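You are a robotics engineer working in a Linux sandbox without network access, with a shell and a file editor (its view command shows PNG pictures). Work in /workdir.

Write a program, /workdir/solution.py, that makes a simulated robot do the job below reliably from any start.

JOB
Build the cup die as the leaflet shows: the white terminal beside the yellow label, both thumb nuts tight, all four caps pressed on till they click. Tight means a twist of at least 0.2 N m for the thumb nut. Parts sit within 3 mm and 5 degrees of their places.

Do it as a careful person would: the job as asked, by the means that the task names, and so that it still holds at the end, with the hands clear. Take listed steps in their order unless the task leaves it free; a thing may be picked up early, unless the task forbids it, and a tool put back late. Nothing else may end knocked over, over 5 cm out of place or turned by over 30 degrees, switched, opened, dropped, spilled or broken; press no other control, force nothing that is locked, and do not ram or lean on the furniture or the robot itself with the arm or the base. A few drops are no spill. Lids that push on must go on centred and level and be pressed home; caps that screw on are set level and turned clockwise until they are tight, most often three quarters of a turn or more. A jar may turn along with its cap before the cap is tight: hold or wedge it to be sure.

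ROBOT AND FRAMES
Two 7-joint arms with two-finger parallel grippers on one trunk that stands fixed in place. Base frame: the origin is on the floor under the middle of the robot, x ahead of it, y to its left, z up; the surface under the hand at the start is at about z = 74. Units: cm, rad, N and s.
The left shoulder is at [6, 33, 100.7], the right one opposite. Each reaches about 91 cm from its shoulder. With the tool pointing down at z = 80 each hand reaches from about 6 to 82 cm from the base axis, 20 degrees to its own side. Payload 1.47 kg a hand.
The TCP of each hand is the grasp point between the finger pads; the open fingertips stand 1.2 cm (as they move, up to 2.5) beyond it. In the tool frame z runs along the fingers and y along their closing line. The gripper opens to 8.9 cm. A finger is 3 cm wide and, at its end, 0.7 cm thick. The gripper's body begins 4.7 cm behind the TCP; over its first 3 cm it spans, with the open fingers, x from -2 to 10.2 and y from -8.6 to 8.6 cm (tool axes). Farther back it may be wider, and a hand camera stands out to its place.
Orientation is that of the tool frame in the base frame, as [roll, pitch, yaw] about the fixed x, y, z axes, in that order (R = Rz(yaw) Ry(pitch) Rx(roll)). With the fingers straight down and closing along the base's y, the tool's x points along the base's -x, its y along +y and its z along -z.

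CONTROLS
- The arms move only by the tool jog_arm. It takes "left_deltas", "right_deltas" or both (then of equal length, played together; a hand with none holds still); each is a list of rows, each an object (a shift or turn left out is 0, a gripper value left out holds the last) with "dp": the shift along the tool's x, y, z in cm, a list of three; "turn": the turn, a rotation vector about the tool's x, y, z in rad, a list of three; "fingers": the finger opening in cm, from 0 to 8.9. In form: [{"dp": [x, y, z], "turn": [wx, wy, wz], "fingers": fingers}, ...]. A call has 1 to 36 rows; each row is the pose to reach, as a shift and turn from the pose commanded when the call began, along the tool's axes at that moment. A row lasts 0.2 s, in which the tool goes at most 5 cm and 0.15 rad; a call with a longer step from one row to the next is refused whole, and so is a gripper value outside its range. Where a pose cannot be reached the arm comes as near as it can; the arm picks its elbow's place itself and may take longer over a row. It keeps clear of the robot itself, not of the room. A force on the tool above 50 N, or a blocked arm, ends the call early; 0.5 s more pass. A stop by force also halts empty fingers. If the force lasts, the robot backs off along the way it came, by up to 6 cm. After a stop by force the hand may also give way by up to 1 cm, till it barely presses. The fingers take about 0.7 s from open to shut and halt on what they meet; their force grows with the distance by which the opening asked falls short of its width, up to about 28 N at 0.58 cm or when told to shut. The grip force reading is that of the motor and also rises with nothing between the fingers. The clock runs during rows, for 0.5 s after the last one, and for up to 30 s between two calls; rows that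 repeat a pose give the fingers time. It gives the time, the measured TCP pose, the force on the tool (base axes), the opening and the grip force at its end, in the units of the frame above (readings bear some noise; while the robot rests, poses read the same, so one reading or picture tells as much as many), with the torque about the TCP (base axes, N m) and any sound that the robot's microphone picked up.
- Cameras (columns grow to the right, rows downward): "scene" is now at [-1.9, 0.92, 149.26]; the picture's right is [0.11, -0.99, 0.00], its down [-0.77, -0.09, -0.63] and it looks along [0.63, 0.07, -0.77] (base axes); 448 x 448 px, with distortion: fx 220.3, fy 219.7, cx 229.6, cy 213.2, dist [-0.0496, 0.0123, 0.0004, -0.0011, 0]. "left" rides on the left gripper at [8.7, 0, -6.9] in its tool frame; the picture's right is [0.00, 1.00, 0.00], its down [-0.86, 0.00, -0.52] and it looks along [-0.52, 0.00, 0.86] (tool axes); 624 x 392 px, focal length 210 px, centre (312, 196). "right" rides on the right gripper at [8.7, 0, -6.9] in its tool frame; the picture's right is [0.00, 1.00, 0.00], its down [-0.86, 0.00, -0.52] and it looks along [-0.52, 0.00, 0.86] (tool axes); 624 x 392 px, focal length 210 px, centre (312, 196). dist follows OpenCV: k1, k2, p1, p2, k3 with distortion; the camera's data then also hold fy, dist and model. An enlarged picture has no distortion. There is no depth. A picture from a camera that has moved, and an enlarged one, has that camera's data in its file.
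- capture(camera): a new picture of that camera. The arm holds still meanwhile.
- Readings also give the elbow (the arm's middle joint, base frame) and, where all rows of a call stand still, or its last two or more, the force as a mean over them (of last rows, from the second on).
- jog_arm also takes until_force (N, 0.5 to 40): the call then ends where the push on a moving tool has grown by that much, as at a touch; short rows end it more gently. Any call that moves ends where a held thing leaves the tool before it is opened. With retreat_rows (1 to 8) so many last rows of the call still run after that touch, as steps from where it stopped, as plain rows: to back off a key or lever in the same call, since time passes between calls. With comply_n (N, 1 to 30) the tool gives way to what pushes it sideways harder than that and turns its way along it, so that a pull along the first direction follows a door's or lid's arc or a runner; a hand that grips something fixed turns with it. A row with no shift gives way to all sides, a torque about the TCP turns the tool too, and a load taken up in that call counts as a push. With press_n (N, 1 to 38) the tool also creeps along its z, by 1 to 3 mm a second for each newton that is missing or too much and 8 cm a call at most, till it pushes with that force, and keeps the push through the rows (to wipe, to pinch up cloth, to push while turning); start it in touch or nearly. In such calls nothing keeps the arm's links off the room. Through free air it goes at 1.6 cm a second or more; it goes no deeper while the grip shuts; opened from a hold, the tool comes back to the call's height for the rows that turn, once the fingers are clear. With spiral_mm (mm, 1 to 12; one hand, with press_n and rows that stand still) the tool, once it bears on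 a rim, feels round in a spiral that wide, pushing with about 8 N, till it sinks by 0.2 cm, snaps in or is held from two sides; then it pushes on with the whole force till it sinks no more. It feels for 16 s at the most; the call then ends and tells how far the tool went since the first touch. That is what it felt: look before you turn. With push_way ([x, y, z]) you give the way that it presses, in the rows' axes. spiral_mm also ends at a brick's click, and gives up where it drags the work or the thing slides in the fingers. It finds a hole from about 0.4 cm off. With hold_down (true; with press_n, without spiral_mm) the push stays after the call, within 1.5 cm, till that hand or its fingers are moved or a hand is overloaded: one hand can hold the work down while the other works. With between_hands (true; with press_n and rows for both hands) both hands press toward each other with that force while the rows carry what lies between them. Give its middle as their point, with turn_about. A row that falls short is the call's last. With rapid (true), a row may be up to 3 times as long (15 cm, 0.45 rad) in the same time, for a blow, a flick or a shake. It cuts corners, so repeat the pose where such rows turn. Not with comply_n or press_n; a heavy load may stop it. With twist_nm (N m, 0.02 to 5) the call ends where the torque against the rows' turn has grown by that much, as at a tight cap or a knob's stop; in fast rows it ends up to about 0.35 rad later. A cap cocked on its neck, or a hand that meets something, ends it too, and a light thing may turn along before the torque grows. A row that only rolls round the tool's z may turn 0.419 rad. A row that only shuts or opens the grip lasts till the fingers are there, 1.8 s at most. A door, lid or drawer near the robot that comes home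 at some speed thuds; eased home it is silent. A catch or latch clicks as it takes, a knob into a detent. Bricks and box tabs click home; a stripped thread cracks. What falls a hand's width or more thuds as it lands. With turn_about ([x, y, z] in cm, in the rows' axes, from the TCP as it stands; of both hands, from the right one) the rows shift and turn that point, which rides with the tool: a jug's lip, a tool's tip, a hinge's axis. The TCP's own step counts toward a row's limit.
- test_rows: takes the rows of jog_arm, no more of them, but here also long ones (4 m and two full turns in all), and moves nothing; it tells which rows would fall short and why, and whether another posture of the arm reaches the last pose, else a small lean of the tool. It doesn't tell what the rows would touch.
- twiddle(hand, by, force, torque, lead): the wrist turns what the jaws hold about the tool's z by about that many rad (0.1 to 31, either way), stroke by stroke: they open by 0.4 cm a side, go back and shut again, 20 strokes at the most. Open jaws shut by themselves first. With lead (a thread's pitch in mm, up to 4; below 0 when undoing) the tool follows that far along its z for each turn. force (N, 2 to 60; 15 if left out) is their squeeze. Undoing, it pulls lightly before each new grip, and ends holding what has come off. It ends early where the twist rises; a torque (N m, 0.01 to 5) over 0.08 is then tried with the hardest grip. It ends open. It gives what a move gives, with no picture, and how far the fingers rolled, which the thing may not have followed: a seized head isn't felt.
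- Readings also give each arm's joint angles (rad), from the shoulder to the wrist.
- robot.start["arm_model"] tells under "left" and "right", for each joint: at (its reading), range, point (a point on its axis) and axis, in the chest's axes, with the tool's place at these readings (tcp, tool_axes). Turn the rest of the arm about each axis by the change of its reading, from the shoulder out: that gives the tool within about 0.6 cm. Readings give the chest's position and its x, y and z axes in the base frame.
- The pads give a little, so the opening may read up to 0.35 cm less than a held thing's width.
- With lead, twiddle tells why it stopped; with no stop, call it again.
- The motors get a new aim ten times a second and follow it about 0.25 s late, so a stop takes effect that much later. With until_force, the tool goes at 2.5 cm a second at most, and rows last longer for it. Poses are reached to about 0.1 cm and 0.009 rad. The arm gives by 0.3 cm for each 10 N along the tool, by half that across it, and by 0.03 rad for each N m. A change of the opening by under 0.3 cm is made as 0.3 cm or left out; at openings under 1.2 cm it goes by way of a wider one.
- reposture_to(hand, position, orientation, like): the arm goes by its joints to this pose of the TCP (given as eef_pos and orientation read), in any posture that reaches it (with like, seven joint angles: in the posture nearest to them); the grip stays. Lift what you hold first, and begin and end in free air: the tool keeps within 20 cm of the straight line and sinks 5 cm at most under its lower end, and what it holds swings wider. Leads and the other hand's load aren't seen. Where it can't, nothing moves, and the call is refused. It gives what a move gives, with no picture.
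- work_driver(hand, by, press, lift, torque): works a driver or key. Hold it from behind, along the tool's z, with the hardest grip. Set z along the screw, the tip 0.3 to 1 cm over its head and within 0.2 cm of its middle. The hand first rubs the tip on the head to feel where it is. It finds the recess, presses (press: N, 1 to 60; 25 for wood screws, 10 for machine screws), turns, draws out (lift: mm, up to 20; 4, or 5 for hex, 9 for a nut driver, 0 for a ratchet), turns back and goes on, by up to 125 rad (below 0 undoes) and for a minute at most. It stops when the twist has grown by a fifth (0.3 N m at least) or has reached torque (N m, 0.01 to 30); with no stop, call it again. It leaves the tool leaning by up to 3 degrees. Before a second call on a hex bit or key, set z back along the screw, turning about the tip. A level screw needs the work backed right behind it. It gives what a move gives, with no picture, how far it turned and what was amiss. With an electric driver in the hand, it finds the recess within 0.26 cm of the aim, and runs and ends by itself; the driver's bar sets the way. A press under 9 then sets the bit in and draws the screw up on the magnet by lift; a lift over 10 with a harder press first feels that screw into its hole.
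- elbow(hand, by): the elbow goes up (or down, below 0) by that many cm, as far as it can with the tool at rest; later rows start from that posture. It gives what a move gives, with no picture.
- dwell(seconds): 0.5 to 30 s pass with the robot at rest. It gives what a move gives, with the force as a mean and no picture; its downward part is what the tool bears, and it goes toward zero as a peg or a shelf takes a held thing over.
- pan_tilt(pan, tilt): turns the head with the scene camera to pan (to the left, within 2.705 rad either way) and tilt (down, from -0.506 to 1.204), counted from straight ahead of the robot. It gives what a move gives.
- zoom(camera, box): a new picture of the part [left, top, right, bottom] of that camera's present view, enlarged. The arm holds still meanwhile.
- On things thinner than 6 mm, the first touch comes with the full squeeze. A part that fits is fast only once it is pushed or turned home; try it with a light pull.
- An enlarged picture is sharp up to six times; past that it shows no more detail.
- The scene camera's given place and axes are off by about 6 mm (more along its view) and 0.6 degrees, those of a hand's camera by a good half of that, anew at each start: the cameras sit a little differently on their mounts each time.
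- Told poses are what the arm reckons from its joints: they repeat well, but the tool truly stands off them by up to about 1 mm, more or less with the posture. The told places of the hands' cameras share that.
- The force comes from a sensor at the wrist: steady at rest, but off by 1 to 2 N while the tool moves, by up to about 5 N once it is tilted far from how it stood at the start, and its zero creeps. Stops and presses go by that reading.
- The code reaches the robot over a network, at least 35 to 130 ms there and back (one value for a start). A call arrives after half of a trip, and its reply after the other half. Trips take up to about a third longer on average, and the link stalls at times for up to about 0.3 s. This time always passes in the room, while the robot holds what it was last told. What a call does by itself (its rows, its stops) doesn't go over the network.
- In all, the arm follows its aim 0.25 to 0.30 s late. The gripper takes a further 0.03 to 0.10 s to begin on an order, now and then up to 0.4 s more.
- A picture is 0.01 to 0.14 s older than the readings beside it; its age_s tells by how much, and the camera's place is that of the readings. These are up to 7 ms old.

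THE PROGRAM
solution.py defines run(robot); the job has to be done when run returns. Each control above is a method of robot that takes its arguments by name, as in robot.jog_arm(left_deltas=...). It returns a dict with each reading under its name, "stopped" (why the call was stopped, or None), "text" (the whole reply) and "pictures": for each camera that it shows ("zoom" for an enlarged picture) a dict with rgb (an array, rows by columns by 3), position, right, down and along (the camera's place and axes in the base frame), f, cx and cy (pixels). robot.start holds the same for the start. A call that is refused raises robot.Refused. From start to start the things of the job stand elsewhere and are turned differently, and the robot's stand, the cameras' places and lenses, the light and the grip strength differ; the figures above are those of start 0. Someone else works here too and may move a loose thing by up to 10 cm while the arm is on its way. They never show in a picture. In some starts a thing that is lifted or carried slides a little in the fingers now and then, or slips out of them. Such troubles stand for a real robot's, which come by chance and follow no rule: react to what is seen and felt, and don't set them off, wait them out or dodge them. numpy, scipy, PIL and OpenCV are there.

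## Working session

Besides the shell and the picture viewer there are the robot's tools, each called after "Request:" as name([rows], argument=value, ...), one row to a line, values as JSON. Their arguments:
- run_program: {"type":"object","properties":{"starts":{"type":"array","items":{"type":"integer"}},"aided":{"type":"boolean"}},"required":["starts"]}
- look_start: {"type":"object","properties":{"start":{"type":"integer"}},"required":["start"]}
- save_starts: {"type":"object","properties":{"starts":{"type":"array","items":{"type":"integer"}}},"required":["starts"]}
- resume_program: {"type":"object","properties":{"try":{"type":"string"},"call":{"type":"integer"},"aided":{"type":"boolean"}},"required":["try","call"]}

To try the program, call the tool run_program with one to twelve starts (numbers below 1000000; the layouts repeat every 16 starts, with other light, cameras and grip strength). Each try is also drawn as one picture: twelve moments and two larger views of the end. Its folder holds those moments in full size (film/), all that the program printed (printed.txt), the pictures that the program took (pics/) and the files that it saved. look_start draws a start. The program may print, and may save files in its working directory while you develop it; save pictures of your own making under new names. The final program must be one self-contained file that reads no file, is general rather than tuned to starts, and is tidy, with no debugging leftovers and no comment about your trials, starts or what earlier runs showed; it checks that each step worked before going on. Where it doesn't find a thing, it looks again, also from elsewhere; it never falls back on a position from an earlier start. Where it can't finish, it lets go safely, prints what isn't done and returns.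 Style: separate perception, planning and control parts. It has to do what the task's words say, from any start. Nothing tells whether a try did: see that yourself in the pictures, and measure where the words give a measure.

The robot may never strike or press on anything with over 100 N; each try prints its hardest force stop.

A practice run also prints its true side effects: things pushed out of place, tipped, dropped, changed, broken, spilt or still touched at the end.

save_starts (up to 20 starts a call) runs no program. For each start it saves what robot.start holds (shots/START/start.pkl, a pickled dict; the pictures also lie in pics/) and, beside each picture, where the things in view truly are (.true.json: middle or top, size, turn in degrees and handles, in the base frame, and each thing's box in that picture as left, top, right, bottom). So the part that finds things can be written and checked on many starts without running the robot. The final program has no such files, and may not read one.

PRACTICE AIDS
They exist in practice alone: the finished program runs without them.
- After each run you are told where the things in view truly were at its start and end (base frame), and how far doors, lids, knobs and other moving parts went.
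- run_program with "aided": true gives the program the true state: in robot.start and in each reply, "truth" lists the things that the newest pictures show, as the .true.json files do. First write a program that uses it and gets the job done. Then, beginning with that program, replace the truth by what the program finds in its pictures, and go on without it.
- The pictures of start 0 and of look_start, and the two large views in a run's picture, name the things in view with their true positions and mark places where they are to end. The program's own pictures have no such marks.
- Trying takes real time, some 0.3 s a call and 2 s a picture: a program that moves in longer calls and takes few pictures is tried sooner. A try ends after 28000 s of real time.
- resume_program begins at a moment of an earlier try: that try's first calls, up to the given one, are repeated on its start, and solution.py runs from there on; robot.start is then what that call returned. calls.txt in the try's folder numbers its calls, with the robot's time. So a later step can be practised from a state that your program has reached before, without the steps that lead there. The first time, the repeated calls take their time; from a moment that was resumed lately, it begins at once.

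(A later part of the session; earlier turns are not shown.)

```bash
cd /workdir && cat src/i_job.py
```

```text
class Arms:
    """Both arms. One of them works at a time, while the other waits at its own side."""

    OPEN = 8.9

    def __init__(self, robot):
        self.world = World()
        self.hands = [Hand(robot, side) for side in ("left", "right")]

    def nearest_hand(self, point):
        """The hand that is over a point, else the one that gets there more easily."""
        def cost(hand):
            if not hand.parked and norm((origin(hand.tool) - point)[:2]) < 10:
                return 0
            return norm((hand.arm.shoulder - point)[:2]) + 10 * hand.parked

        return min(self.hands, key=cost)

    def park(self, hand):
        """Takes a hand up and out to its own side."""
        if hand.parked:
            return
        side, height = np.sign(hand.arm.shoulder[1]), self.world.table + 30
        if origin(hand.tool)[2] < height - 6 and hand.twisted:
            hand.feel(raised(hand.tool, 10), 15, 0.5)
            hand.follow(plan_rise(hand, height - 4))
        elif origin(hand.tool)[2] < height - 6:
            heading = lean_and_heading(hand.tool)[1]
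            reach = origin(hand.tool) - hand.arm.shoulder
            spot = hand.arm.shoulder + reach * min(1, 55 / norm(reach[:2]))
            hand.move(plan_route(hand, self.world, tool_pose((*spot[:2], height - 4), heading), 9, 4.5))
        goal = tool_pose((30, 52 * side, height), -140 * DEG * side)
        try:
            hand.reposture(goal)
        except Mishap:
            hand.move(plan_route(hand, self.world, goal, 9, 4.5))
            hand.reposture(goal)
        hand.parked = True

    def travel(self, hand, goal, fingers=None, low=False):
        """Takes a hand to a pose, with the other one out of its way. A load is carried low and slowly."""
        for other in sorted(self.hands, key=lambda other: other is hand):
            if other is not hand or hand.twisted:
                self.park(other)
        clearance, stride = (1.7, 2.2) if hand.held or (low and not hand.parked) else (9, 4.5)
        hand.move(plan_route(hand, self.world, goal, clearance, stride), fingers)

    def look(self, hand, point, distance, span, heading=np.pi, tilt=20 * DEG):
        tool = plan_view(hand, self.world, point, distance, heading, tilt)
        if tool is None:
            raise Mishap("there is no place to look from")
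        self.travel(hand, tool, None if hand.held else self.OPEN)
        return hand.picture(point, span)


class Scout(Arms):
    """Takes the cameras where they are needed, and keeps what is known of the table up to date."""

    # Looks that cover half of the table (x, |y|, tilt), and looks all round a place (turn, tilt, distance).
    TILES = [(27, 14, 15), (39, 14, 15), (58, 14, 20), (76, 14, 38), (76, 40, 38), (58, 40, 20), (36, 40, 15)]
    ROUND = [(-125, -5, 31), (-65, 30, 28), (0, 10, 32), (65, 35, 25), (125, -5, 31)]

    def __init__(self, robot):
        super().__init__(robot)
        self.sweeps = 0

    def tour(self, looks):
        """The pictures of as many of the looks as the hands can get to."""
        views = []
        for look in looks:
            try:
                views.append(self.look(*look))
            except Mishap as mishap:
                print(f"looking: {mishap}")
        if len(views) < len(looks) / 2:
            raise Mishap("the cameras can't be brought to see enough")
        return views

    def sweep(self):
        """Pictures of the whole table, each time from another side."""
        heading, self.sweeps = np.pi + 0.7 * np.sin(2 * self.sweeps), self.sweeps + 1
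        return self.tour([(hand, np.array([x, y * np.sign(hand.arm.shoulder[1]), self.world.table + 1]), 38, 42,
                           heading, tilt * DEG) for hand in self.hands for x, y, tilt in self.TILES])

    def look_round(self, hand, point, span):
        """Pictures of a place from all sides."""
        toward, side = np.arctan2(*(hand.arm.shoulder - point)[1::-1]), np.sign(hand.arm.shoulder[1])
        return self.tour([(hand, point, distance + 0.3 * (span - 38), span, toward + side * turn * DEG, tilt * DEG)
                          for turn, tilt, distance in self.ROUND])

    def calibrate_camera(self, hand):
        base = self.world.base
        views = self.look_round(hand, base.centre, 38)
        calibrate(hand.lens, base, views, 0.9)
        if calibrate(hand.lens, base, views, 0.15) < 0.6:
            raise Mishap("the pictures of the die base don't agree")

    def survey(self):
        """Finds the die base, calibrates both cameras on it, and finds the parts."""
        self.world = world = World()
        for hand in self.hands:
            hand.reset_lens(world.table)
        views = self.sweep()
        for view in sorted(views, key=lambda view: norm(origin(view.frame)[:2] - (65, 0))):
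            world.base = world.base or world.search(BASE, [view])
        if world.base is None:
            raise Mishap("the die base wasn't found")
        world.base.pose = pose(origin(world.base.pose), turn_of(world.base.pose)[2] * Z)
        for hand in reversed(self.hands):
            self.calibrate_camera(hand)
        if not world.search_furniture(views):
            raise Mishap("the tray or the leaflet wasn't found")
        for kind in world.missing():
            world.search(kind, views, tumbled=kind is SPRING)
        if world.missing():
            self.restock(self.sweep())

    def scrutinise(self, thing):
        """Looks closely at a part from all sides, to tell how it lies; gives whether it is there at all."""
        world, kind, middle = self.world, thing.kind, thing.centre
        views = self.look_round(self.nearest_hand(middle), middle, 8 + 3.5 * kind.shape.radius)
        world.things.remove(thing)
        found = world.search(kind, views, middle, tumbled=True, hints=[thing.pose], least=world.LIKELY)
        if found:
            found.vetted = edge_share(kind.shape, found.pose[None], views, 0.07, world.screens(found))[0] > world.PROVEN
            if not found.vetted:
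                world.things.remove(found)
        return bool(found and found.vetted)

    def restock(self, views, middle=None, step=None):
        """Looks for the parts that aren't accounted for, lying in any way; gives whether all of them are now."""
        world = self.world
        world.review(views)
        world.phantoms.clear()
        for kind in world.missing():
            hints = [world.seat(step)] if step and step.kind is kind else []
            for _ in range(3):
                thing = world.search(kind, views, middle, tumbled=True, hints=hints, least=world.LIKELY)
                if thing is None or self.scrutinise(thing):
                    break
                world.phantoms.append(thing)
        world.phantoms.clear()
        return not world.missing()

    def take_stock(self, point, step=None):
        """Brings what is known up to date: around a point, and all over the table if a part is still missing."""
        point = np.r_[np.clip(point[:2], *(World.AREA + [[12], [-6]])), self.world.table + 2]
        if not self.restock(self.look_round(self.nearest_hand(point), point, 58), point, step):
            self.restock(self.sweep())

    def sight_held(self, hand, view):
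        hand.held.pose = hand.tool @ hand.hold
        seen = self.world.sight_held(hand.held, view) if hand.loaded else None
        if seen is None:
            raise Mishap(f"the {hand.held.kind.name} isn't in the fingers as it was")
        return seen

    def check_hold(self, hand, view):
        """Follows how the held thing has slid in the fingers; gives by how much."""
        seen = self.sight_held(hand, view)
        before, after = (apply(frame, hand.held.kind.shape.points) for frame in (hand.hold, seen))
        slide = norm(np.cross(after - before, unit(before - origin(CAMERA_MOUNT)))).max()
        if slide > 0.1:
            hand.hold, hand.held.pose = seen, hand.tool @ seen
        return slide

    def sight_part(self, step, slack):
        """Looks for a step's part on the die, from where the hand is, and from the sides unless it is within
        `slack` of home. Gives its pose or None, and its height over its seat."""
        world, shape, views = self.world, step.kind.shape, []
        middle, span = place(world.seat(step), shape.centre), 8 + 5 * shape.radius
        hand = self.nearest_hand(middle)
        for turn in (0, 1, -1):
            if not turn and norm((origin(hand.tool) - middle)[:2]) < 3 + shape.radius:
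                top = origin(world.seat(step))[2] + max(step.depth, shape.high[2])
                rise = top + 2 - place(hand.tool, fingertip(hand.width) * Z)[2]
                hand.shift(raised(hand.tool, max(rise, 0)))
                views.append(hand.picture(middle, span))
            else:
                views.append(self.look(hand, middle, 20 + shape.radius, span, np.pi + turn, 10 * DEG))
            world.sight_die(views, without=step.part)
            frame = world.sight_part(step, views)
            gap = np.inf if frame is None else origin(frame)[2] - origin(world.seat(step))[2]
            if gap < slack:
                break
        return frame, gap

    def inspect(self, step, slack):
        """Checks that a step's part is on the die, within `slack` of home; else takes note of where it is."""
        world, part = self.world, step.part
        frame, gap = self.sight_part(step, slack)
        if gap < slack:
            part.pose = raised(world.seat(step), gap * (gap > HOME))
            return frame
        step.part, part.loose = None, True
        if frame is None:
            world.things.remove(part)
        else:
            part.pose = frame
        raise Mishap("it isn't home")


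class Job(Scout):
    """The whole job: a survey, then the leaflet's steps one by one, each of them checked."""

    ATTEMPTS = 12

    def __init__(self, robot):
        super().__init__(robot)
        self.steps = leaflet()
        self.focus = None       # where a part was last handled

    # ---- taking parts ----

    def approach(self, pick):
        """Brings the open fingers just over a thing, looking at it on the way. Gives the pose at which they will
        grasp it, or None if it doesn't lie quite as it was thought to."""
        hand, thing = pick.hand, pick.thing
        kind, believed, grasp = thing.kind, thing.pose, inverse(thing.pose) @ pick.tool
        way = unit(Z - pick.tool[2, 1] * pick.tool[:3, 1])      # upward between the fingers
        top = np.max((apply(thing.pose, kind.shape.points) - place(pick.tool, fingertip(kind.width) * Z)) @ way)
        for height, opening in ((top + 4, self.OPEN), (top + 0.5, pick.opening)):
            above = pose(height * way) @ thing.pose @ grasp
            if opening == self.OPEN:
                self.travel(hand, above, opening)
            else:
                hand.move(straight(hand.tool, above, 1.5), opening)
            view = hand.picture(thing.centre, 4 + 3.5 * kind.shape.radius)
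            if self.world.refine(thing, [view]) < (0.5 if thing.vetted else 0.8):
                thing.pose = believed
                if not self.scrutinise(thing):
                    raise Mishap(f"the {kind.name} isn't where it was")
                return None
            if norm(thing.centre - place(believed, kind.shape.centre)) > 0.7:
                return None
        hand.shift(pose((top + 0.4) * way) @ thing.pose @ grasp)
        return thing.pose @ grasp

    def choose(self, step):
        """The plan for taking a part for this step, or else for taking a thing that lies in its way."""
        kind, world, seat = step.kind, self.world, self.world.seat(step)
        if not world.loose(kind):
            raise Mishap(f"no {kind.name} was found")
        thing = min(world.loose(kind), key=lambda thing: norm(thing.centre - origin(seat)))
        pick = plan_pick(self.hands, world, thing, seat, step.depth + 2.5)
        pick = pick or plan_clearing(self.hands, world, thing, seat)
        self.focus = thing.centre
        if pick is None or len(world.misses) > 3:
            world.misses.clear()
            self.drag(thing)
            raise Mishap(f"the {kind.name} lay where it couldn't be grasped")
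        return pick

    def take(self, pick):
        """Takes hold of a thing; gives False if a new plan is needed for that."""
        hand, thing, kind, world = pick.hand, pick.thing, pick.thing.kind, self.world
        world.misses.append(pick.tool)
        tool = self.approach(pick)
        if tool is None:
            world.misses.pop()
            return False
        if hand.feel(tool, 5, 0.5) > 0.4:
            raise Mishap(f"the fingers met something on their way down to the {kind.name}")
        hand.grip(0)
        hand.held, hand.hold = thing, centred(inverse(hand.tool) @ thing.pose, kind)
        if not hand.loaded:
            hand.held = None
            hand.grip(min(max(hand.width, kind.width) + 1.4, self.OPEN))
            raise Mishap(f"the fingers didn't close on the {kind.name}")
        view = hand.picture_held()
        hand.hold = inverse(hand.tool) @ fit(thing, [view], UNMOVED, world.screens(thing), hand.tool[:3, :3])
        self.sight_held(hand, view)
        world.misses.clear()
        return True

    def reach(self, thing, point, width, height, leans=(0,)):
        """Brings a hand that high over a point of a thing; gives the hand and its pose with the fingertips there."""
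        hand, tool = plan_reach(self.hands, self.world.relief(thing), point, width, leans)
        if hand is None:
            raise Mishap(f"the {thing.kind.name} is out of reach")
        room = headroom(self.world.relief(), hand.tool[None], probes(0), 0.5)[0]
        if room < 1:
            hand.shift(raised(hand.tool, 1 - room))
        hand.grip(width and width + 1.2)
        self.travel(hand, raised(tool, height), low=not thing.loose)
        return hand, tool

    def drag(self, thing):
        """Draws a part into the open, with the shut fingertips on top of it. It has to be looked for afterwards."""
        top, shift = plan_drag(self.world, thing)
        point, self.focus = top + 0.04 * thing.kind.width * shift - 0.3 * Z, thing.centre + shift / 2
        try:
            hand, tool = self.reach(thing, point, 0, 2.5, np.array([0, 15, 30]) * DEG)
        finally:
            self.world.things.remove(thing)
        hand.feel(tool, 3)
        hand.follow(straight(hand.tool, pose(shift) @ hand.tool, 0.3), press_n=5 if thing.kind.round else 12,
                    push_way=hand.down)
        hand.resync()

    def let_go(self, hand):
        thing = hand.held
        thing.pose, thing.vetted, hand.held = hand.tool @ hand.hold, False, None
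        self.focus = thing.centre
        hand.grip(thing.kind.width + 0.8)

    def set_down(self, hand, step):
        """Sets the held part down on a free place, from which it can be taken anew."""
        thing, goal = hand.held, plan_rest(self.hands, hand, self.world, self.world.seat(step))
        if goal is None:
            raise Mishap("there is no place to set the part down")
        self.travel(hand, raised(goal @ inverse(hand.hold), 2))
        room = headroom(self.world.relief(thing), hand.tool[None], probes(hand.width), 0.25)[0]
        hand.feel(raised(hand.tool, -min(room - 0.15, 3.5)), 4)
        if not hand.loaded:
            raise Mishap(f"the {thing.kind.name} has slipped")
        self.let_go(hand)
        thing.pose = self.world.settled(thing)
        thing.face_up()
        self.world.rests.append(thing.centre)

    def fetch(self, step):
        """Gets a part into a hand, held so that it can go straight to its place."""
        for _ in range(6):
            pick = self.choose(step)
            if self.take(pick):
                if pick.direct:
                    return pick.hand
                self.set_down(pick.hand, step)
        raise Mishap(f"no good hold on the {step.kind.name}")

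    # ---- putting parts in ----

    def line_up(self, hand, step):
        """Brings the held part just over its way in; gives the pose at which it will be home."""
        kind, world = step.kind, self.world
        for _ in range(3):
            goal, _ = plan_put(hand, world, world.seat(step) @ symmetries(kind), step.depth + 2.5)
            if goal is None:
                break
            turn = inverse(world.seat(step)) @ goal
            self.travel(hand, plan_hover(hand, step, goal))
            middle = place(hand.tool @ hand.hold, kind.shape.centre)
            view = hand.picture((middle + origin(goal) + step.depth * Z) / 2, 9 + 5 * kind.shape.radius)
            if self.check_hold(hand, view) > 0.6:
                continue
            if not world.sight_die([view]):
                raise Mishap("the die isn't where it was")
            goal = world.sight_seat(step, view) @ turn
            for _ in range(3):
                hand.shift(goal @ pose((step.depth + 0.4) * Z) @ inverse(hand.hold))
                if self.check_hold(hand, hand.picture_held()) < 0.15:
                    return goal
        raise Mishap(f"the {kind.name} can't be lined up")

    def lower(self, hand, step, goal):
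        """Lowers the part by feel, jiggling it past whatever it catches on; gives how far short it ends."""
        kind, idle, gap, stalls = step.kind, hand.wrench, np.inf, 0
        for _ in range(14):
            hand.feel(goal @ pose((step.rest - 0.35) * Z) @ inverse(hand.hold), 3, 0.2 if kind.round else 0.12)
            if not hand.loaded:
                raise Mishap(f"the {kind.name} has slipped")
            before, gap = gap, place(inverse(goal) @ hand.tool, origin(hand.hold))[2]
            print("gap %.2f" % gap, hand.wrench - idle)
            stalls = stalls + 1 if gap > before - 0.1 else 0
            engaged = kind.round and gap < 0.7 * step.depth
            if gap < step.rest + 0.18 or stalls > 2:
                break
            if engaged and step.fit == "tight":
                hand.push(12, gap)
                break
            give = np.clip((hand.wrench - idle) * (0.05, 0.05, 0, 0, 0, 0.03), -0.1, 0.1)
            goal = moved(goal, origin(hand.tool), give)
            if stalls and engaged:
                hand.push(4 + 6 * stalls, gap - step.rest)
            elif stalls < 2:
                hand.follow(jiggle(goal @ pose(gap * Z), 0.12 * (stalls + 1), kind) @ inverse(hand.hold))
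            else:
                hand.spiral(10, 4)
        return gap

    def insert(self, hand, step):
        goal = self.line_up(hand, step)
        hand.clicked = False
        falls_home = step.kind.round and step.fit == "sliding"
        if self.lower(hand, step, goal) > (step.depth / 2 if falls_home else step.slack):
            raise Mishap(f"the {step.kind.name} doesn't go in")
        step.part, step.clicked = hand.held, hand.clicked
        self.let_go(hand)

    def tighten(self, step, frame):
        """Screws a nut down till it has twice withstood well over the twist that counts as tight."""
        kind = step.kind
        hand, tool = self.reach(step.part, place(frame, kind.levels[0] * Z), kind.width, 1.8)
        if hand.feel(tool, 5) > 0.4:
            raise Mishap("the fingers met something on their way down to the nut")
        firm = 0
        for count in range(8):
            if count < 3 and not firm:
                firm += hand.twiddle(5 * np.pi, lead=10 * PITCH, torque=1.5 * TIGHT)
            else:
                firm += hand.twiddle(2 * np.pi, torque=(1.5 if count < 5 else 1.25) * TIGHT)
            if firm == 2:
                return
        nut, nut.loose, step.part = step.part, True, None
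        self.scrutinise(nut)
        raise Mishap("it doesn't get tight")

    def press(self, step, frame):
        """Presses a part home with the shut fingertips: a cap till it clicks, a plug till it is down."""
        top = np.r_[origin(frame)[:2], origin(self.world.seat(step))[2] + step.kind.shape.high[2]]
        hand, tool = self.reach(step.part, top, 0, step.depth + 0.5)
        hand.clicked = False
        for force in (28, 46):
            hand.push(force, hand.feel(raised(tool, -0.5), 3, 0.2))
            gap = origin(hand.reckoned())[2] - origin(tool)[2]
            print("pressed", gap, hand.clicked)
            if hand.clicked or (step.fit == "tight" and gap < 0.15):
                step.clicked = hand.clicked
                return
        if step.fit == "snapped":
            raise Mishap("it didn't click")

    # ---- the job as a whole ----

    def empty(self, hand):
        """Lowers whatever the fingers shut on till it rests on something, and lets go of it."""
        hand.grip(0)
        if hand.width > 0.5:
            hand.feel(raised(hand.tool, self.world.table - origin(hand.tool)[2]), 4, 0.5)
            hand.grip(min(hand.width + 0.8, self.OPEN))

    def unload(self, step):
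        """After a mishap the hand comes up, and what it still holds is set down."""
        for hand in self.hands:
            slipped = hand.held and not hand.loaded
            if not hand.parked:
                hand.resync()
                if slipped:
                    self.empty(hand)
                hand.feel(raised(hand.tool, 1), 15, 0.5)
            if hand.loaded and not slipped:
                self.set_down(hand, step)
            elif hand.held:
                part, hand.held = hand.held, None
                part.pose = hand.tool @ hand.hold
                self.focus = part.centre
                if norm(origin(inverse(self.world.seat(step)) @ part.pose)[:2]) < 1:
                    step.part, part.loose = part, False
                else:
                    self.world.things.remove(part)

    def recover(self, step):
        self.unload(step)
        self.take_stock(self.focus, step)

    def do(self, step):
        self.focus = origin(self.world.seat(step))
        step.part = step.part or self.world.seated(step)
        if step.part is None:
            self.insert(self.fetch(step), step)
        step.part.loose = False
        frame = self.inspect(step, step.slack)
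        if step.fit != "sliding" and not step.clicked:
            (self.tighten if step.fit == "screwed" else self.press)(step, frame)
            self.inspect(step, HOME)
        step.done = True
        self.world.rests.clear()

    def persist(self, name, action, remedy=None):
        """Tries an action again and again; gives whether it worked in the end."""
        for attempt in range(self.ATTEMPTS):
            try:
                if attempt and remedy:
                    remedy()
                action()
                return True
            except Mishap as mishap:
                print(f"{name}: {mishap}")
        return False

    def clear(self):
        """Puts down whatever is still held, and takes both hands away."""
        for hand in self.hands:
            if hand.held:
                self.empty(hand)
                hand.held.pose, hand.held = hand.tool @ hand.hold, None
            self.park(hand)

    def build(self):
        if self.persist("survey", self.survey):
            for step in self.steps:
                if not self.persist(step.name, lambda: self.do(step), lambda: self.recover(step)):
                    self.persist("letting go", lambda: self.unload(step))
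                    break
        self.persist("clearing", self.clear)
        missing = [step.name for step in self.steps if not step.done]
        print("Not done: " + ", ".join(missing) if missing else "The cup die is built.")


def run(robot):
    Job(robot).build()
```

```bash
cd /workdir && cat src/e_world.py src/h_hand.py
```

```text
class Relief:
    """Heights of the table and of the given things on it, seen from above."""

    CELL, CORNER, CELLS = 0.25, np.array([0, -90]), np.array([480, 720])

    def __init__(self, table, things):
        self.heights = np.full(self.CELLS, table, np.float32)
        for thing in things:
            points = apply(thing.pose, thing.kind.shape.skin(self.CELL))
            np.maximum.at(self.heights, self.cells(points), points[:, 2].astype(np.float32))
        self.grown = {}

    def cells(self, points):
        index = np.clip(((points[..., :2] - self.CORNER) / self.CELL).astype(int), 0, self.CELLS - 1)
        return index[..., 0], index[..., 1]

    def under(self, points, margin=0.25):
        """The greatest height within `margin` of each point."""
        if margin not in self.grown:
            size = 2 * round(margin / self.CELL) + 1
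            self.grown[margin] = cv2.dilate(self.heights, cv2.getStructuringElement(cv2.MORPH_ELLIPSE, (size, size)))
        return self.grown[margin][self.cells(points)]

    def buried(self, points):
        """The share of each row of points that lies within or under the things."""
        return np.mean(self.under(points, 0) > points[..., 2] + 0.4, -1)


class World:
    """What is known of the table and the things on it."""

    AREA = np.array([(17.0, -60), (90, 60)])
    NEAR = 18       # how far around a place a lost thing is looked for at first
    LIKELY = 0.3    # the merit from which a match is worth a closer look
    SURE = 0.42     # and that from which it counts
    PROVEN = 0.62   # the share of a thing's outline that close views from all sides have to bear out

    def __init__(self):
        self.table = 74.0
        self.things = []
        self.base = None
        self.phantoms = []  # matches that a closer look didn't bear out
        self.misses = []    # tool poses at which a grasp has failed
        self.rests = []     # places at which the present step has set things down

    def others(self, *without):
        return [thing for thing in self.things if thing not in without]

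    def screens(self, *without):
        return [thing for thing in self.others(*without) if thing.kind is not TRAY]

    def relief(self, *without):
        return Relief(self.table, self.others(*without))

    def all(self, kind):
        return [thing for thing in self.things if thing.kind is kind]

    def loose(self, kind):
        return [thing for thing in self.all(kind) if thing.loose]

    def built(self):
        """The base and the parts that are in their places on it."""
        return [self.base] + [thing for thing in self.things if thing.kind.levels and not thing.loose]

    def sight_die(self, views, without=None, reach=0):
        """Corrects the place of the die, which may slide on the tray as a whole; gives whether it was seen.
        If it isn't clearly where it was, it is looked for within `reach`."""
        parts, shape, old = [thing for thing in self.built() if thing is not without], Shape(), self.base.pose
        for part in parts:
            shape.join(part.kind.shape, *origin(inverse(old) @ part.pose)[::2])
        die, screens = Thing(Kind("die", shape, "steel"), old), self.screens(*parts)
        spread = np.array([0.2, 0.2, 0.003, 0.0005, 0.0005, 0.01])
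        frame, share = locate(die, views, spread, screens)
        if reach and share < self.PROVEN:
            shifts = np.arange(-reach, reach, 0.8)
            frames = moved(old, origin(old), grid(shifts, shifts, [0], [0], [0], np.arange(-0.5, 0.51, 0.1)))
            merits = [edge_share(shape, some, views, 0.4, stride=len(shape.points) // 80)
                      for some in np.array_split(frames, 40)]
            die.pose = frames[np.concatenate(merits).argmax()]
            frame, share = likelier((frame, share), locate(die, views, 2.5 * spread, screens))
        if share > self.SURE:
            change = np.r_[origin(frame) - origin(old), turn_of(frame @ inverse(old))] * (1, 1, 0, 0, 0, 1)
            for thing in self.built():
                thing.pose = moved(thing.pose, origin(old), change)
        return share > self.SURE

    def surroundings(self, middle):
        return np.clip(middle[:2] + [[-self.NEAR], [self.NEAR]], *self.AREA)

    def spots(self, step, middle=None):
        """Free places at which a thing may rest; those around a point include the top of the die."""
        low, high = self.AREA if middle is None else self.surroundings(middle)
        spots = grid(np.arange(low[0], high[0], step), np.arange(low[1], high[1], step), [0.0])
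        ground = self.all(TRAY) + ([] if middle is None else self.built())
        spots[:, 2] = Relief(self.table, ground).under(spots, 0)
        return spots[self.relief().under(spots, 0) < spots[:, 2] + 0.3]

    def airspace(self, middle):
        """Points in the free space around a place, as high as a fallen thing may reach."""
        corners = np.c_[self.surroundings(middle), (self.table, self.table + 14)]
        points = np.random.default_rng(0).uniform(*corners, (250000, 3))
        return points[points[:, 2] > self.relief().under(points, 0)]

    def settled(self, thing):
        """The pose in which a thing comes to rest where it is. A plate may lean on an edge."""
        shape, axis, relief = thing.kind.shape, thing.pose[:3, 2], self.relief(thing)
        if thing.kind.round:
            angle = np.arccos(np.sign(axis[2])) if abs(axis[2]) > 0.7 else shape.lying
            level = np.cos(angle) * Z + np.sin(angle) * unit(axis * (1, 1, 0))
            points = apply(thing.pose, shape.points)
            flat = moved(thing.pose, points[points[:, 2].argmin()], np.r_[0, 0, 0, swing(axis, level)])
            return raised(flat, relief.under(thing.centre, 0) - apply(flat, shape.points)[:, 2].min())
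        flat = pose(turn=swing(axis, Z)) @ thing.pose
        low, high = shape.boxes[0]
        sole = rotate(flat, grid(*(np.arange(low[i] + 0.1, high[i], 0.25) for i in range(2)), [0]))
        middle = place(thing.pose, high[2] * Z)
        heights = relief.under(middle + sole, 0)
        height, *slope = linprog([1, 0, 0], -np.c_[np.ones(len(sole)), sole[:, :2]], -heights, bounds=(None, None)).x
        leaning = pose(turn=swing(Z, unit(Z - (*slope, 0)))) @ pose(turn=turn_of(flat))
        return pose((*(middle - high[2] * leaning[:3, 2])[:2], height)) @ leaning

    def refine(self, thing, views):
        """Corrects the pose of a resting thing; gives the share of its outline that the views bear out."""
        kind, screens = thing.kind, self.screens(thing)
        thing.pose, share = locate(thing, views, play(kind), screens)
        if kind.levels and not (kind is PILLAR and thing.pose[2, 2] > 0.7):
            rest = replace(thing, pose=self.settled(thing))
            if norm(rest.centre - thing.centre) < 1:
                frame = fit(rest, views, play(kind) * (1, 1, 0.05, 0.3, 0.3, 1), screens)
                other = edge_share(kind.shape, frame[None], views, 0.07, screens)[0]
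                if other > share - 0.15:
                    thing.pose, share = frame, max(share, other)
        return share

    def taken(self, thing):
        """Whether the place of a thing is that of another one, lies mostly within others, or on the leaflet."""
        def clashes(other):
            gap = norm(other.centre - thing.centre)
            if other.kind is kind:
                return gap < 0.8 * max(kind.width, 2)
            return other.loose and other.kind.round and gap < 0.9

        kind = thing.kind
        buried = thing.loose and self.relief().buried(apply(thing.pose, kind.shape.paint)) > 0.6
        drawn = Relief(self.table, self.all(LEAFLET)).under(thing.centre, 0) > self.table + 0.1
        return buried or drawn or any(map(clashes, self.others(thing) + self.phantoms))

    def best_match(self, kind, frames, views, least=SURE):
        """Refines the likeliest of the given poses; gives the thing if one of them is a match."""
        stride, tolerance = max(1, len(kind.shape.points) // 60), 0.25 if kind.round else 0.5
        merits = edge_share(kind.shape, frames, views, tolerance, self.screens(), stride)
        merits *= looks_right(kind, frames, views)
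        best, best_merit = None, least
        for _ in range(6):
            if merits.max(initial=0) < 0.8 * best_merit:
                break
            thing = Thing(kind, frames[merits.argmax()], loose=bool(kind.levels))
            alike = norm(turn_of(frames @ inverse(thing.pose))) < 0.3
            merits[alike & (norm(origin(frames) - origin(thing.pose)) < 1)] = 0
            merit = self.refine(thing, views) * looks_right(kind, thing.pose[None], views)[0]
            if merit > best_merit and not self.taken(thing):
                best, best_merit = thing, merit
        return best

    def clues(self, kind, view):
        """Per pixel, how much it speaks for a lost thing: it has its colour, best where nothing known has that."""
        points = view.ground(self.table, 2)
        expected = view.tint(points, "steel")
        for thing in sorted(self.things, key=lambda thing: thing.centre[2]):
            covered = ~view.clear(points, [thing])
            through_holes = expected[covered] * bool(thing.kind.shape.bores)
            expected[covered] = np.maximum(view.tint(points[covered], thing.kind.colour), through_holes)
        clues = view.tint(points, kind.colour) * (1 - 0.6 * expected) * view.clear(points, self.all(LEAFLET))
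        return np.kron(clues.reshape((view.size[::-1] + 1) // 2), np.ones((2, 2)))

    def search(self, kind, views, middle=None, tumbled=False, hints=(), least=SURE):
        """Looks for one more thing of a kind, all over the table or around a point that all the views hold,
        and takes note of it if it is there."""
        thing = self.search_holders(views, middle) if kind is PILLAR else None
        if thing is None and (tumbled or kind is not PILLAR):
            spots = self.spots(0.4 if kind.round else 0.7, middle)
            if kind is BASE:
                spots += TRAY.shape.high[2] * Z
            frames = [suggest(kind, view, spots, attitudes(kind, tumbled)) for view in views]
            if middle is not None and tumbled:
                clues = {view: self.clues(kind, view) for view in views}
                frames.append(rummage(kind, clues, self.airspace(middle), hints, self.screens(), self.relief()))
            thing = self.best_match(kind, np.concatenate(frames), views, least)
            if thing and hints and kind.round:
                thing = self.best_match(kind, np.array([thing.pose, thing.flipped]), views, least)
        if thing:
            thing.face_up()
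            self.things.append(thing)
        return thing

    def search_holders(self, views, middle):
        """A pillar that stands in a holder and isn't known yet. Both mirror the tray, so their edges are faint."""
        if len(self.all(HOLDER)) < STOCK[PILLAR]:
            self.search(HOLDER, views, middle, least=self.LIKELY)
        for holder in self.all(HOLDER):
            pillar = Thing(PILLAR, holder.pose, loose=True)
            if not self.taken(pillar):
                pillar.pose, share = locate(pillar, views, (0.1, 0.1, 0.1, 0.015, 0.015, 0.01), self.screens())
                if share > 0.36:
                    return pillar
        return None

    def review(self, views):
        """Checks the known things that the views should show, and forgets those that have gone."""
        def in_sight(thing):
            top = place(thing.pose, thing.kind.shape.high[2] * Z)[None]
            return any(view.holds(view.project(top)[0], 30) & view.clear(top, self.built()) for view in views)

        if any(view.holds(view.project(self.base.centre)[0]) for view in views):
            self.sight_die(views, reach=12)
        for thing in [thing for thing in self.things if (thing.loose or thing.kind is HOLDER) and in_sight(thing)]:
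            kind, share = thing.kind, self.refine(thing, views)
            colour = colour_share(kind.colour, kind.shape.paint, thing.pose[None], views)[0]
            if share * (1 + colour) / 2 < (0.33 if kind.round else 0.52):
                self.things.remove(thing)

    def missing(self):
        return [kind for kind, count in STOCK.items() for _ in range(count - len(self.all(kind)))]

    def search_furniture(self, views):
        """Finds the tray under the base and the leaflet behind it; both stand square to the base."""
        self.table = origin(self.base.pose)[2] + BASE.shape.low[2] - TRAY.shape.high[2]
        ground = pose((*origin(self.base.pose)[:2], self.table), turn_of(self.base.pose)[2] * Z)
        easel = raised(spin(X, 60 * DEG) @ pose(-LEAFLET.shape.low[1] * Y), 0.4)
        for kind, stance, depths in ((TRAY, pose(), (-12, 12)), (LEAFLET, easel, (10, 45))):
            frames = ground @ pose(grid(np.arange(-20, 21), np.arange(*depths, 0.7), [0])) @ stance
            thing = self.best_match(kind, frames, views)
            if thing is None:
                return False
            if kind is TRAY:
                thing.pose = pose((*origin(thing.pose)[:2], self.table), turn_of(thing.pose)[2] * Z)
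            self.things.append(thing)
        return True

    def seat(self, step):
        return self.base.pose @ pose((step.x, 0, step.z))

    def seated(self, step):
        """A part that is taken for loose, but sits in this step's place; or None."""
        for thing in self.loose(step.kind):
            frames = inverse(self.seat(step)) @ thing.pose @ symmetries(step.kind)
            if norm(origin(frames[0])[:2]) < 0.4 and frames[0, 2, 3] < step.slack and norm(turn_of(frames)).min() < 0.2:
                return thing
        return None

    def sight_seat(self, step, view):
        """The seat of a step's part, in line with the thing that guides it in."""
        seat, lean = self.seat(step), 0.012 if step.guide.round else 0.0005
        guide = min((thing for thing in self.built() if thing.kind is step.guide),
                    key=lambda thing: norm(origin(thing.pose) - origin(seat)))
        frame, share = locate(guide, [view], (0.1, 0.1, 0.003, lean, lean, 0.004), self.screens(guide))
        return frame @ inverse(guide.pose) @ seat if share > self.LIKELY else seat

    def sight_part(self, step, views):
        """The pose of a step's part on the die, anywhere between its way in and its seat; None if it isn't there."""
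        kind, screens, lean = step.kind, self.screens(step.part), 0.01 if step.kind.round else 0.02
        gaps, aside = np.arange(0, step.depth + 0.3, 0.15), 0.06 * len(views)
        frames = raised(self.seat(step), gaps)
        merits = edge_share(kind.shape, frames, views, 0.15, screens) - 0.1 * (gaps > step.slack)
        findings = [locate(Thing(kind, frame), views, (aside, aside, 0.2, lean, lean, 0.01), screens)
                    for frame in frames[sorted({0, merits.argmax()})]]
        frame, share = likelier(*findings)
        return frame if share > 0.55 else None

    def sight_held(self, thing, view):
        """The pose in the tool's frame at which a held thing seems to be, or None."""
        across = view.tool[:3, 1]
        along = unit(np.cross(across, Z))
        axes, screens = np.c_[along, across, np.cross(along, across)], self.screens(thing)
        frame, share = locate(thing, [view], SLID / 5, screens, axes)
        if share < 0.8:
            frame, share = likelier((frame, share), locate(thing, [view], SLID, screens, axes))
        if share < self.PROVEN:
            far, agreement = locate(thing, [view], SLIPPING, screens, axes)
            if agreement > 0.8:
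                return inverse(view.tool) @ far
        return inverse(view.tool) @ fit(thing, [view], SUNK, screens, axes, frame) if share > self.SURE else None
# ======================================================================================
# Control
# ======================================================================================


class Mishap(Exception):
    """Something went wrong that a new attempt may mend."""


class Hand:
    """One arm with its gripper and camera."""

    GIVE = 0.05     # cm by which the arm yields to an upward push of 1 N
    SLANT = 0.35    # and the share of that by which it yields outward

    def __init__(self, robot, side):
        start = robot.start
        self.robot, self.side, self.reply = robot, side, start
        self.arm = Arm(start["arm_model"][side], pose_from_axes(start["chest position"], start["chest axes"]))
        self.lens = Lens()
        self.first_view = View(start["pictures"][side], self.lens, self.width)
        self.bias = np.zeros(3)         # from the told TCP to that which goes with the camera's told place
        self.tool = self.reckoned()     # the pose that was last commanded
        self.held = self.hold = None    # the thing in the fingers, and its pose in the tool's frame
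        self.clicked = False            # whether a click was heard since this was last reset
        self.parked = False

    def call(self, control, **arguments):
        try:
            return getattr(self.robot, control)(**arguments)
        except self.robot.Refused as refusal:
            raise Mishap(f"the robot refused a call ({refusal})") from refusal

    def read(self, name):
        return self.reply[f"{self.side}_{name}"]

    @property
    def width(self):
        return float(np.clip(self.read("gripper_width"), 0, 8.9))

    @property
    def joints(self):
        return self.read("joint angles")

    @property
    def wrench(self):
        return np.r_[self.read("force"), self.read("moment")]

    @property
    def down(self):
        """The way down, in the tool's axes."""
        return (-self.tool[2, :3]).tolist()

    @property
    def loaded(self):
        """Whether the fingers still stand as far apart as the held thing is wide."""
        return self.held is not None and abs(self.width - self.held.kind.width + 0.1) < 0.35

    @property
    def twisted(self):
        """Whether the wrist has flipped over from the posture that the plans count on."""
        return np.any(np.abs(wrap(self.joints - self.arm.solve(self.tool)[0][0]))[4:6] > (1.9, 1.0))

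    def reckoned(self):
        return pose(self.read("eef_pos") + self.bias, Rotation.from_euler("xyz", self.read("orientation")).as_rotvec())

    def resync(self):
        """Takes the pose at which the tool has stopped as the commanded one."""
        now = self.reckoned()
        self.tool = now if norm(turn_of(now @ inverse(self.tool))) > 0.015 else pose(origin(now), turn_of(self.tool))

    def follow(self, path, fingers=None, **options):
        """Moves through the poses, one a row, and sets the fingers in the last rows; gives whether it got there."""
        chunks = np.array_split(path, (len(path) + 35) // 36)
        for chunk in chunks:
            steps = inverse(self.tool) @ chunk
            rows = [{"dp": shift.tolist(), "turn": turn.tolist()} for shift, turn in zip(origin(steps), turn_of(steps))]
            if fingers is not None and chunk is chunks[-1]:
                rows[-7:] = [dict(row, fingers=float(fingers)) for row in rows[-7:]]
            self.reply = self.call("jog_arm", **{f"{self.side}_deltas": rows}, **options)
            self.clicked |= any(sound in str(self.reply.get("heard")) for sound in ("snap", "click"))
            self.tool = chunk[-1]
            if self.reply["stopped"]:
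                self.resync()
                return False
        return True

    def move(self, path, fingers=None):
        """Moves through free air and comes to rest."""
        goal, self.parked = path[-1], False
        for _ in range(2):
            if not self.follow(np.r_[path, [goal]], fingers):
                break
            miss = inverse(goal) @ self.reckoned()
            if norm(origin(miss)) < 0.3 and norm(turn_of(miss)) < 0.03:
                return
            self.resync()
            path = straight(self.tool, goal, 1.5)
        raise Mishap(f"the {self.side} hand didn't get to its goal ({self.reply['stopped'] or 'it fell short'})")

    def shift(self, goal, stride=1.5):
        self.move(straight(self.tool, goal, stride))

    def feel(self, goal, force, stride=0.3):
        """Moves slowly toward a pose till the push has grown by `force`; gives how far short it stopped."""
        self.follow(straight(self.tool, goal, stride), until_force=force)
        self.resync()
        return float(norm(origin(goal) - origin(self.tool)))

    def grip(self, opening):
        self.follow(self.tool[None], opening)

    def push(self, force, travel):
        """Pushes straight down, keeping side forces off, till the push or the way is that great or something
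        clicks; then takes the push off."""
        idle, start = self.wrench[:3], origin(self.reckoned())[2]
        slant = self.SLANT * unit((self.arm.shoulder - origin(self.tool)) * (1, 1, 0))
        for _ in range(16):
            load, left = self.wrench[:3] - idle, origin(self.reckoned())[2] - start + travel
            if self.clicked or load[2] > force or left < 0.05:
                break
            down = np.clip(min((force + 1 - load[2]) * self.GIVE, left), 0.15, 0.45)
            shift = down * (slant * (load[2] > 2) - Z) + 0.03 * load * (1, 1, 0)
            if not self.follow(straight(self.tool, pose(shift) @ self.tool, 0.2)):
                break
        self.follow(straight(self.tool, pose(origin(self.reckoned()), turn_of(self.tool)), 0.5))

    def spiral(self, force, millimetres):
        """Feels round for a hole under the held thing, then pushes it in."""
        self.follow(np.repeat(self.tool[None], 10, 0), press_n=force, spiral_mm=millimetres, push_way=self.down)
        self.resync()

    def reposture(self, goal):
        """Goes by the joints to a pose in free air, with the elbow straight up."""
        angles = Rotation.from_matrix(goal[:3, :3]).as_euler("xyz")
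        self.reply = self.call("reposture_to", hand=self.side, position=origin(goal).tolist(),
                               orientation=angles.tolist(), like=self.arm.solve(goal)[0][0].tolist())
        self.tool = goal
        self.resync()

    def twiddle(self, angle, **options):
        """Turns what is between the fingers; gives whether it withstood the torque asked for."""
        self.reply = self.call("twiddle", hand=self.side, by=angle, **options)
        self.resync()
        return "torque asked" in str(self.reply["stopped"])

    def picture(self, point, span):
        """An enlarged picture, `span` cm wide around a point."""
        plain = self.first_view
        seen = place(inverse(self.tool @ CAMERA_MOUNT @ self.lens.error), point)
        scale = plain.focal / max(seen[2], 1)
        half = plain.size / 2 * np.clip(span * scale / plain.size[0], 1 / 6, 1)
        middle = np.clip(plain.middle + scale * seen[:2], half, plain.size - half)
        reply = self.call("zoom", camera=self.side, box=np.r_[middle - half, middle + half].tolist())
        view = View(reply["pictures"]["zoom"], self.lens, self.width)
        self.tool, self.bias = view.tool, origin(view.tool) - self.read("eef_pos")
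        if self.held:
            self.held.pose = self.tool @ self.hold
        return view

    def picture_held(self):
        shape = self.held.kind.shape
        return self.picture(place(self.tool @ self.hold, shape.centre), 5 + 5 * shape.radius)

    def reset_lens(self, table):
        """Forgets the camera's calibration, and takes its colour cast from the grey table in front of the robot."""
        view, self.lens.error = self.first_view, pose()
        pixels = view.project(grid(np.arange(26, 46), np.arange(-40, 41), [table]))[0]
        grey = np.median(view.rgb[view.lookup(pixels[view.holds(pixels)])], 0)
        self.lens.grey = grey / grey[1]
```

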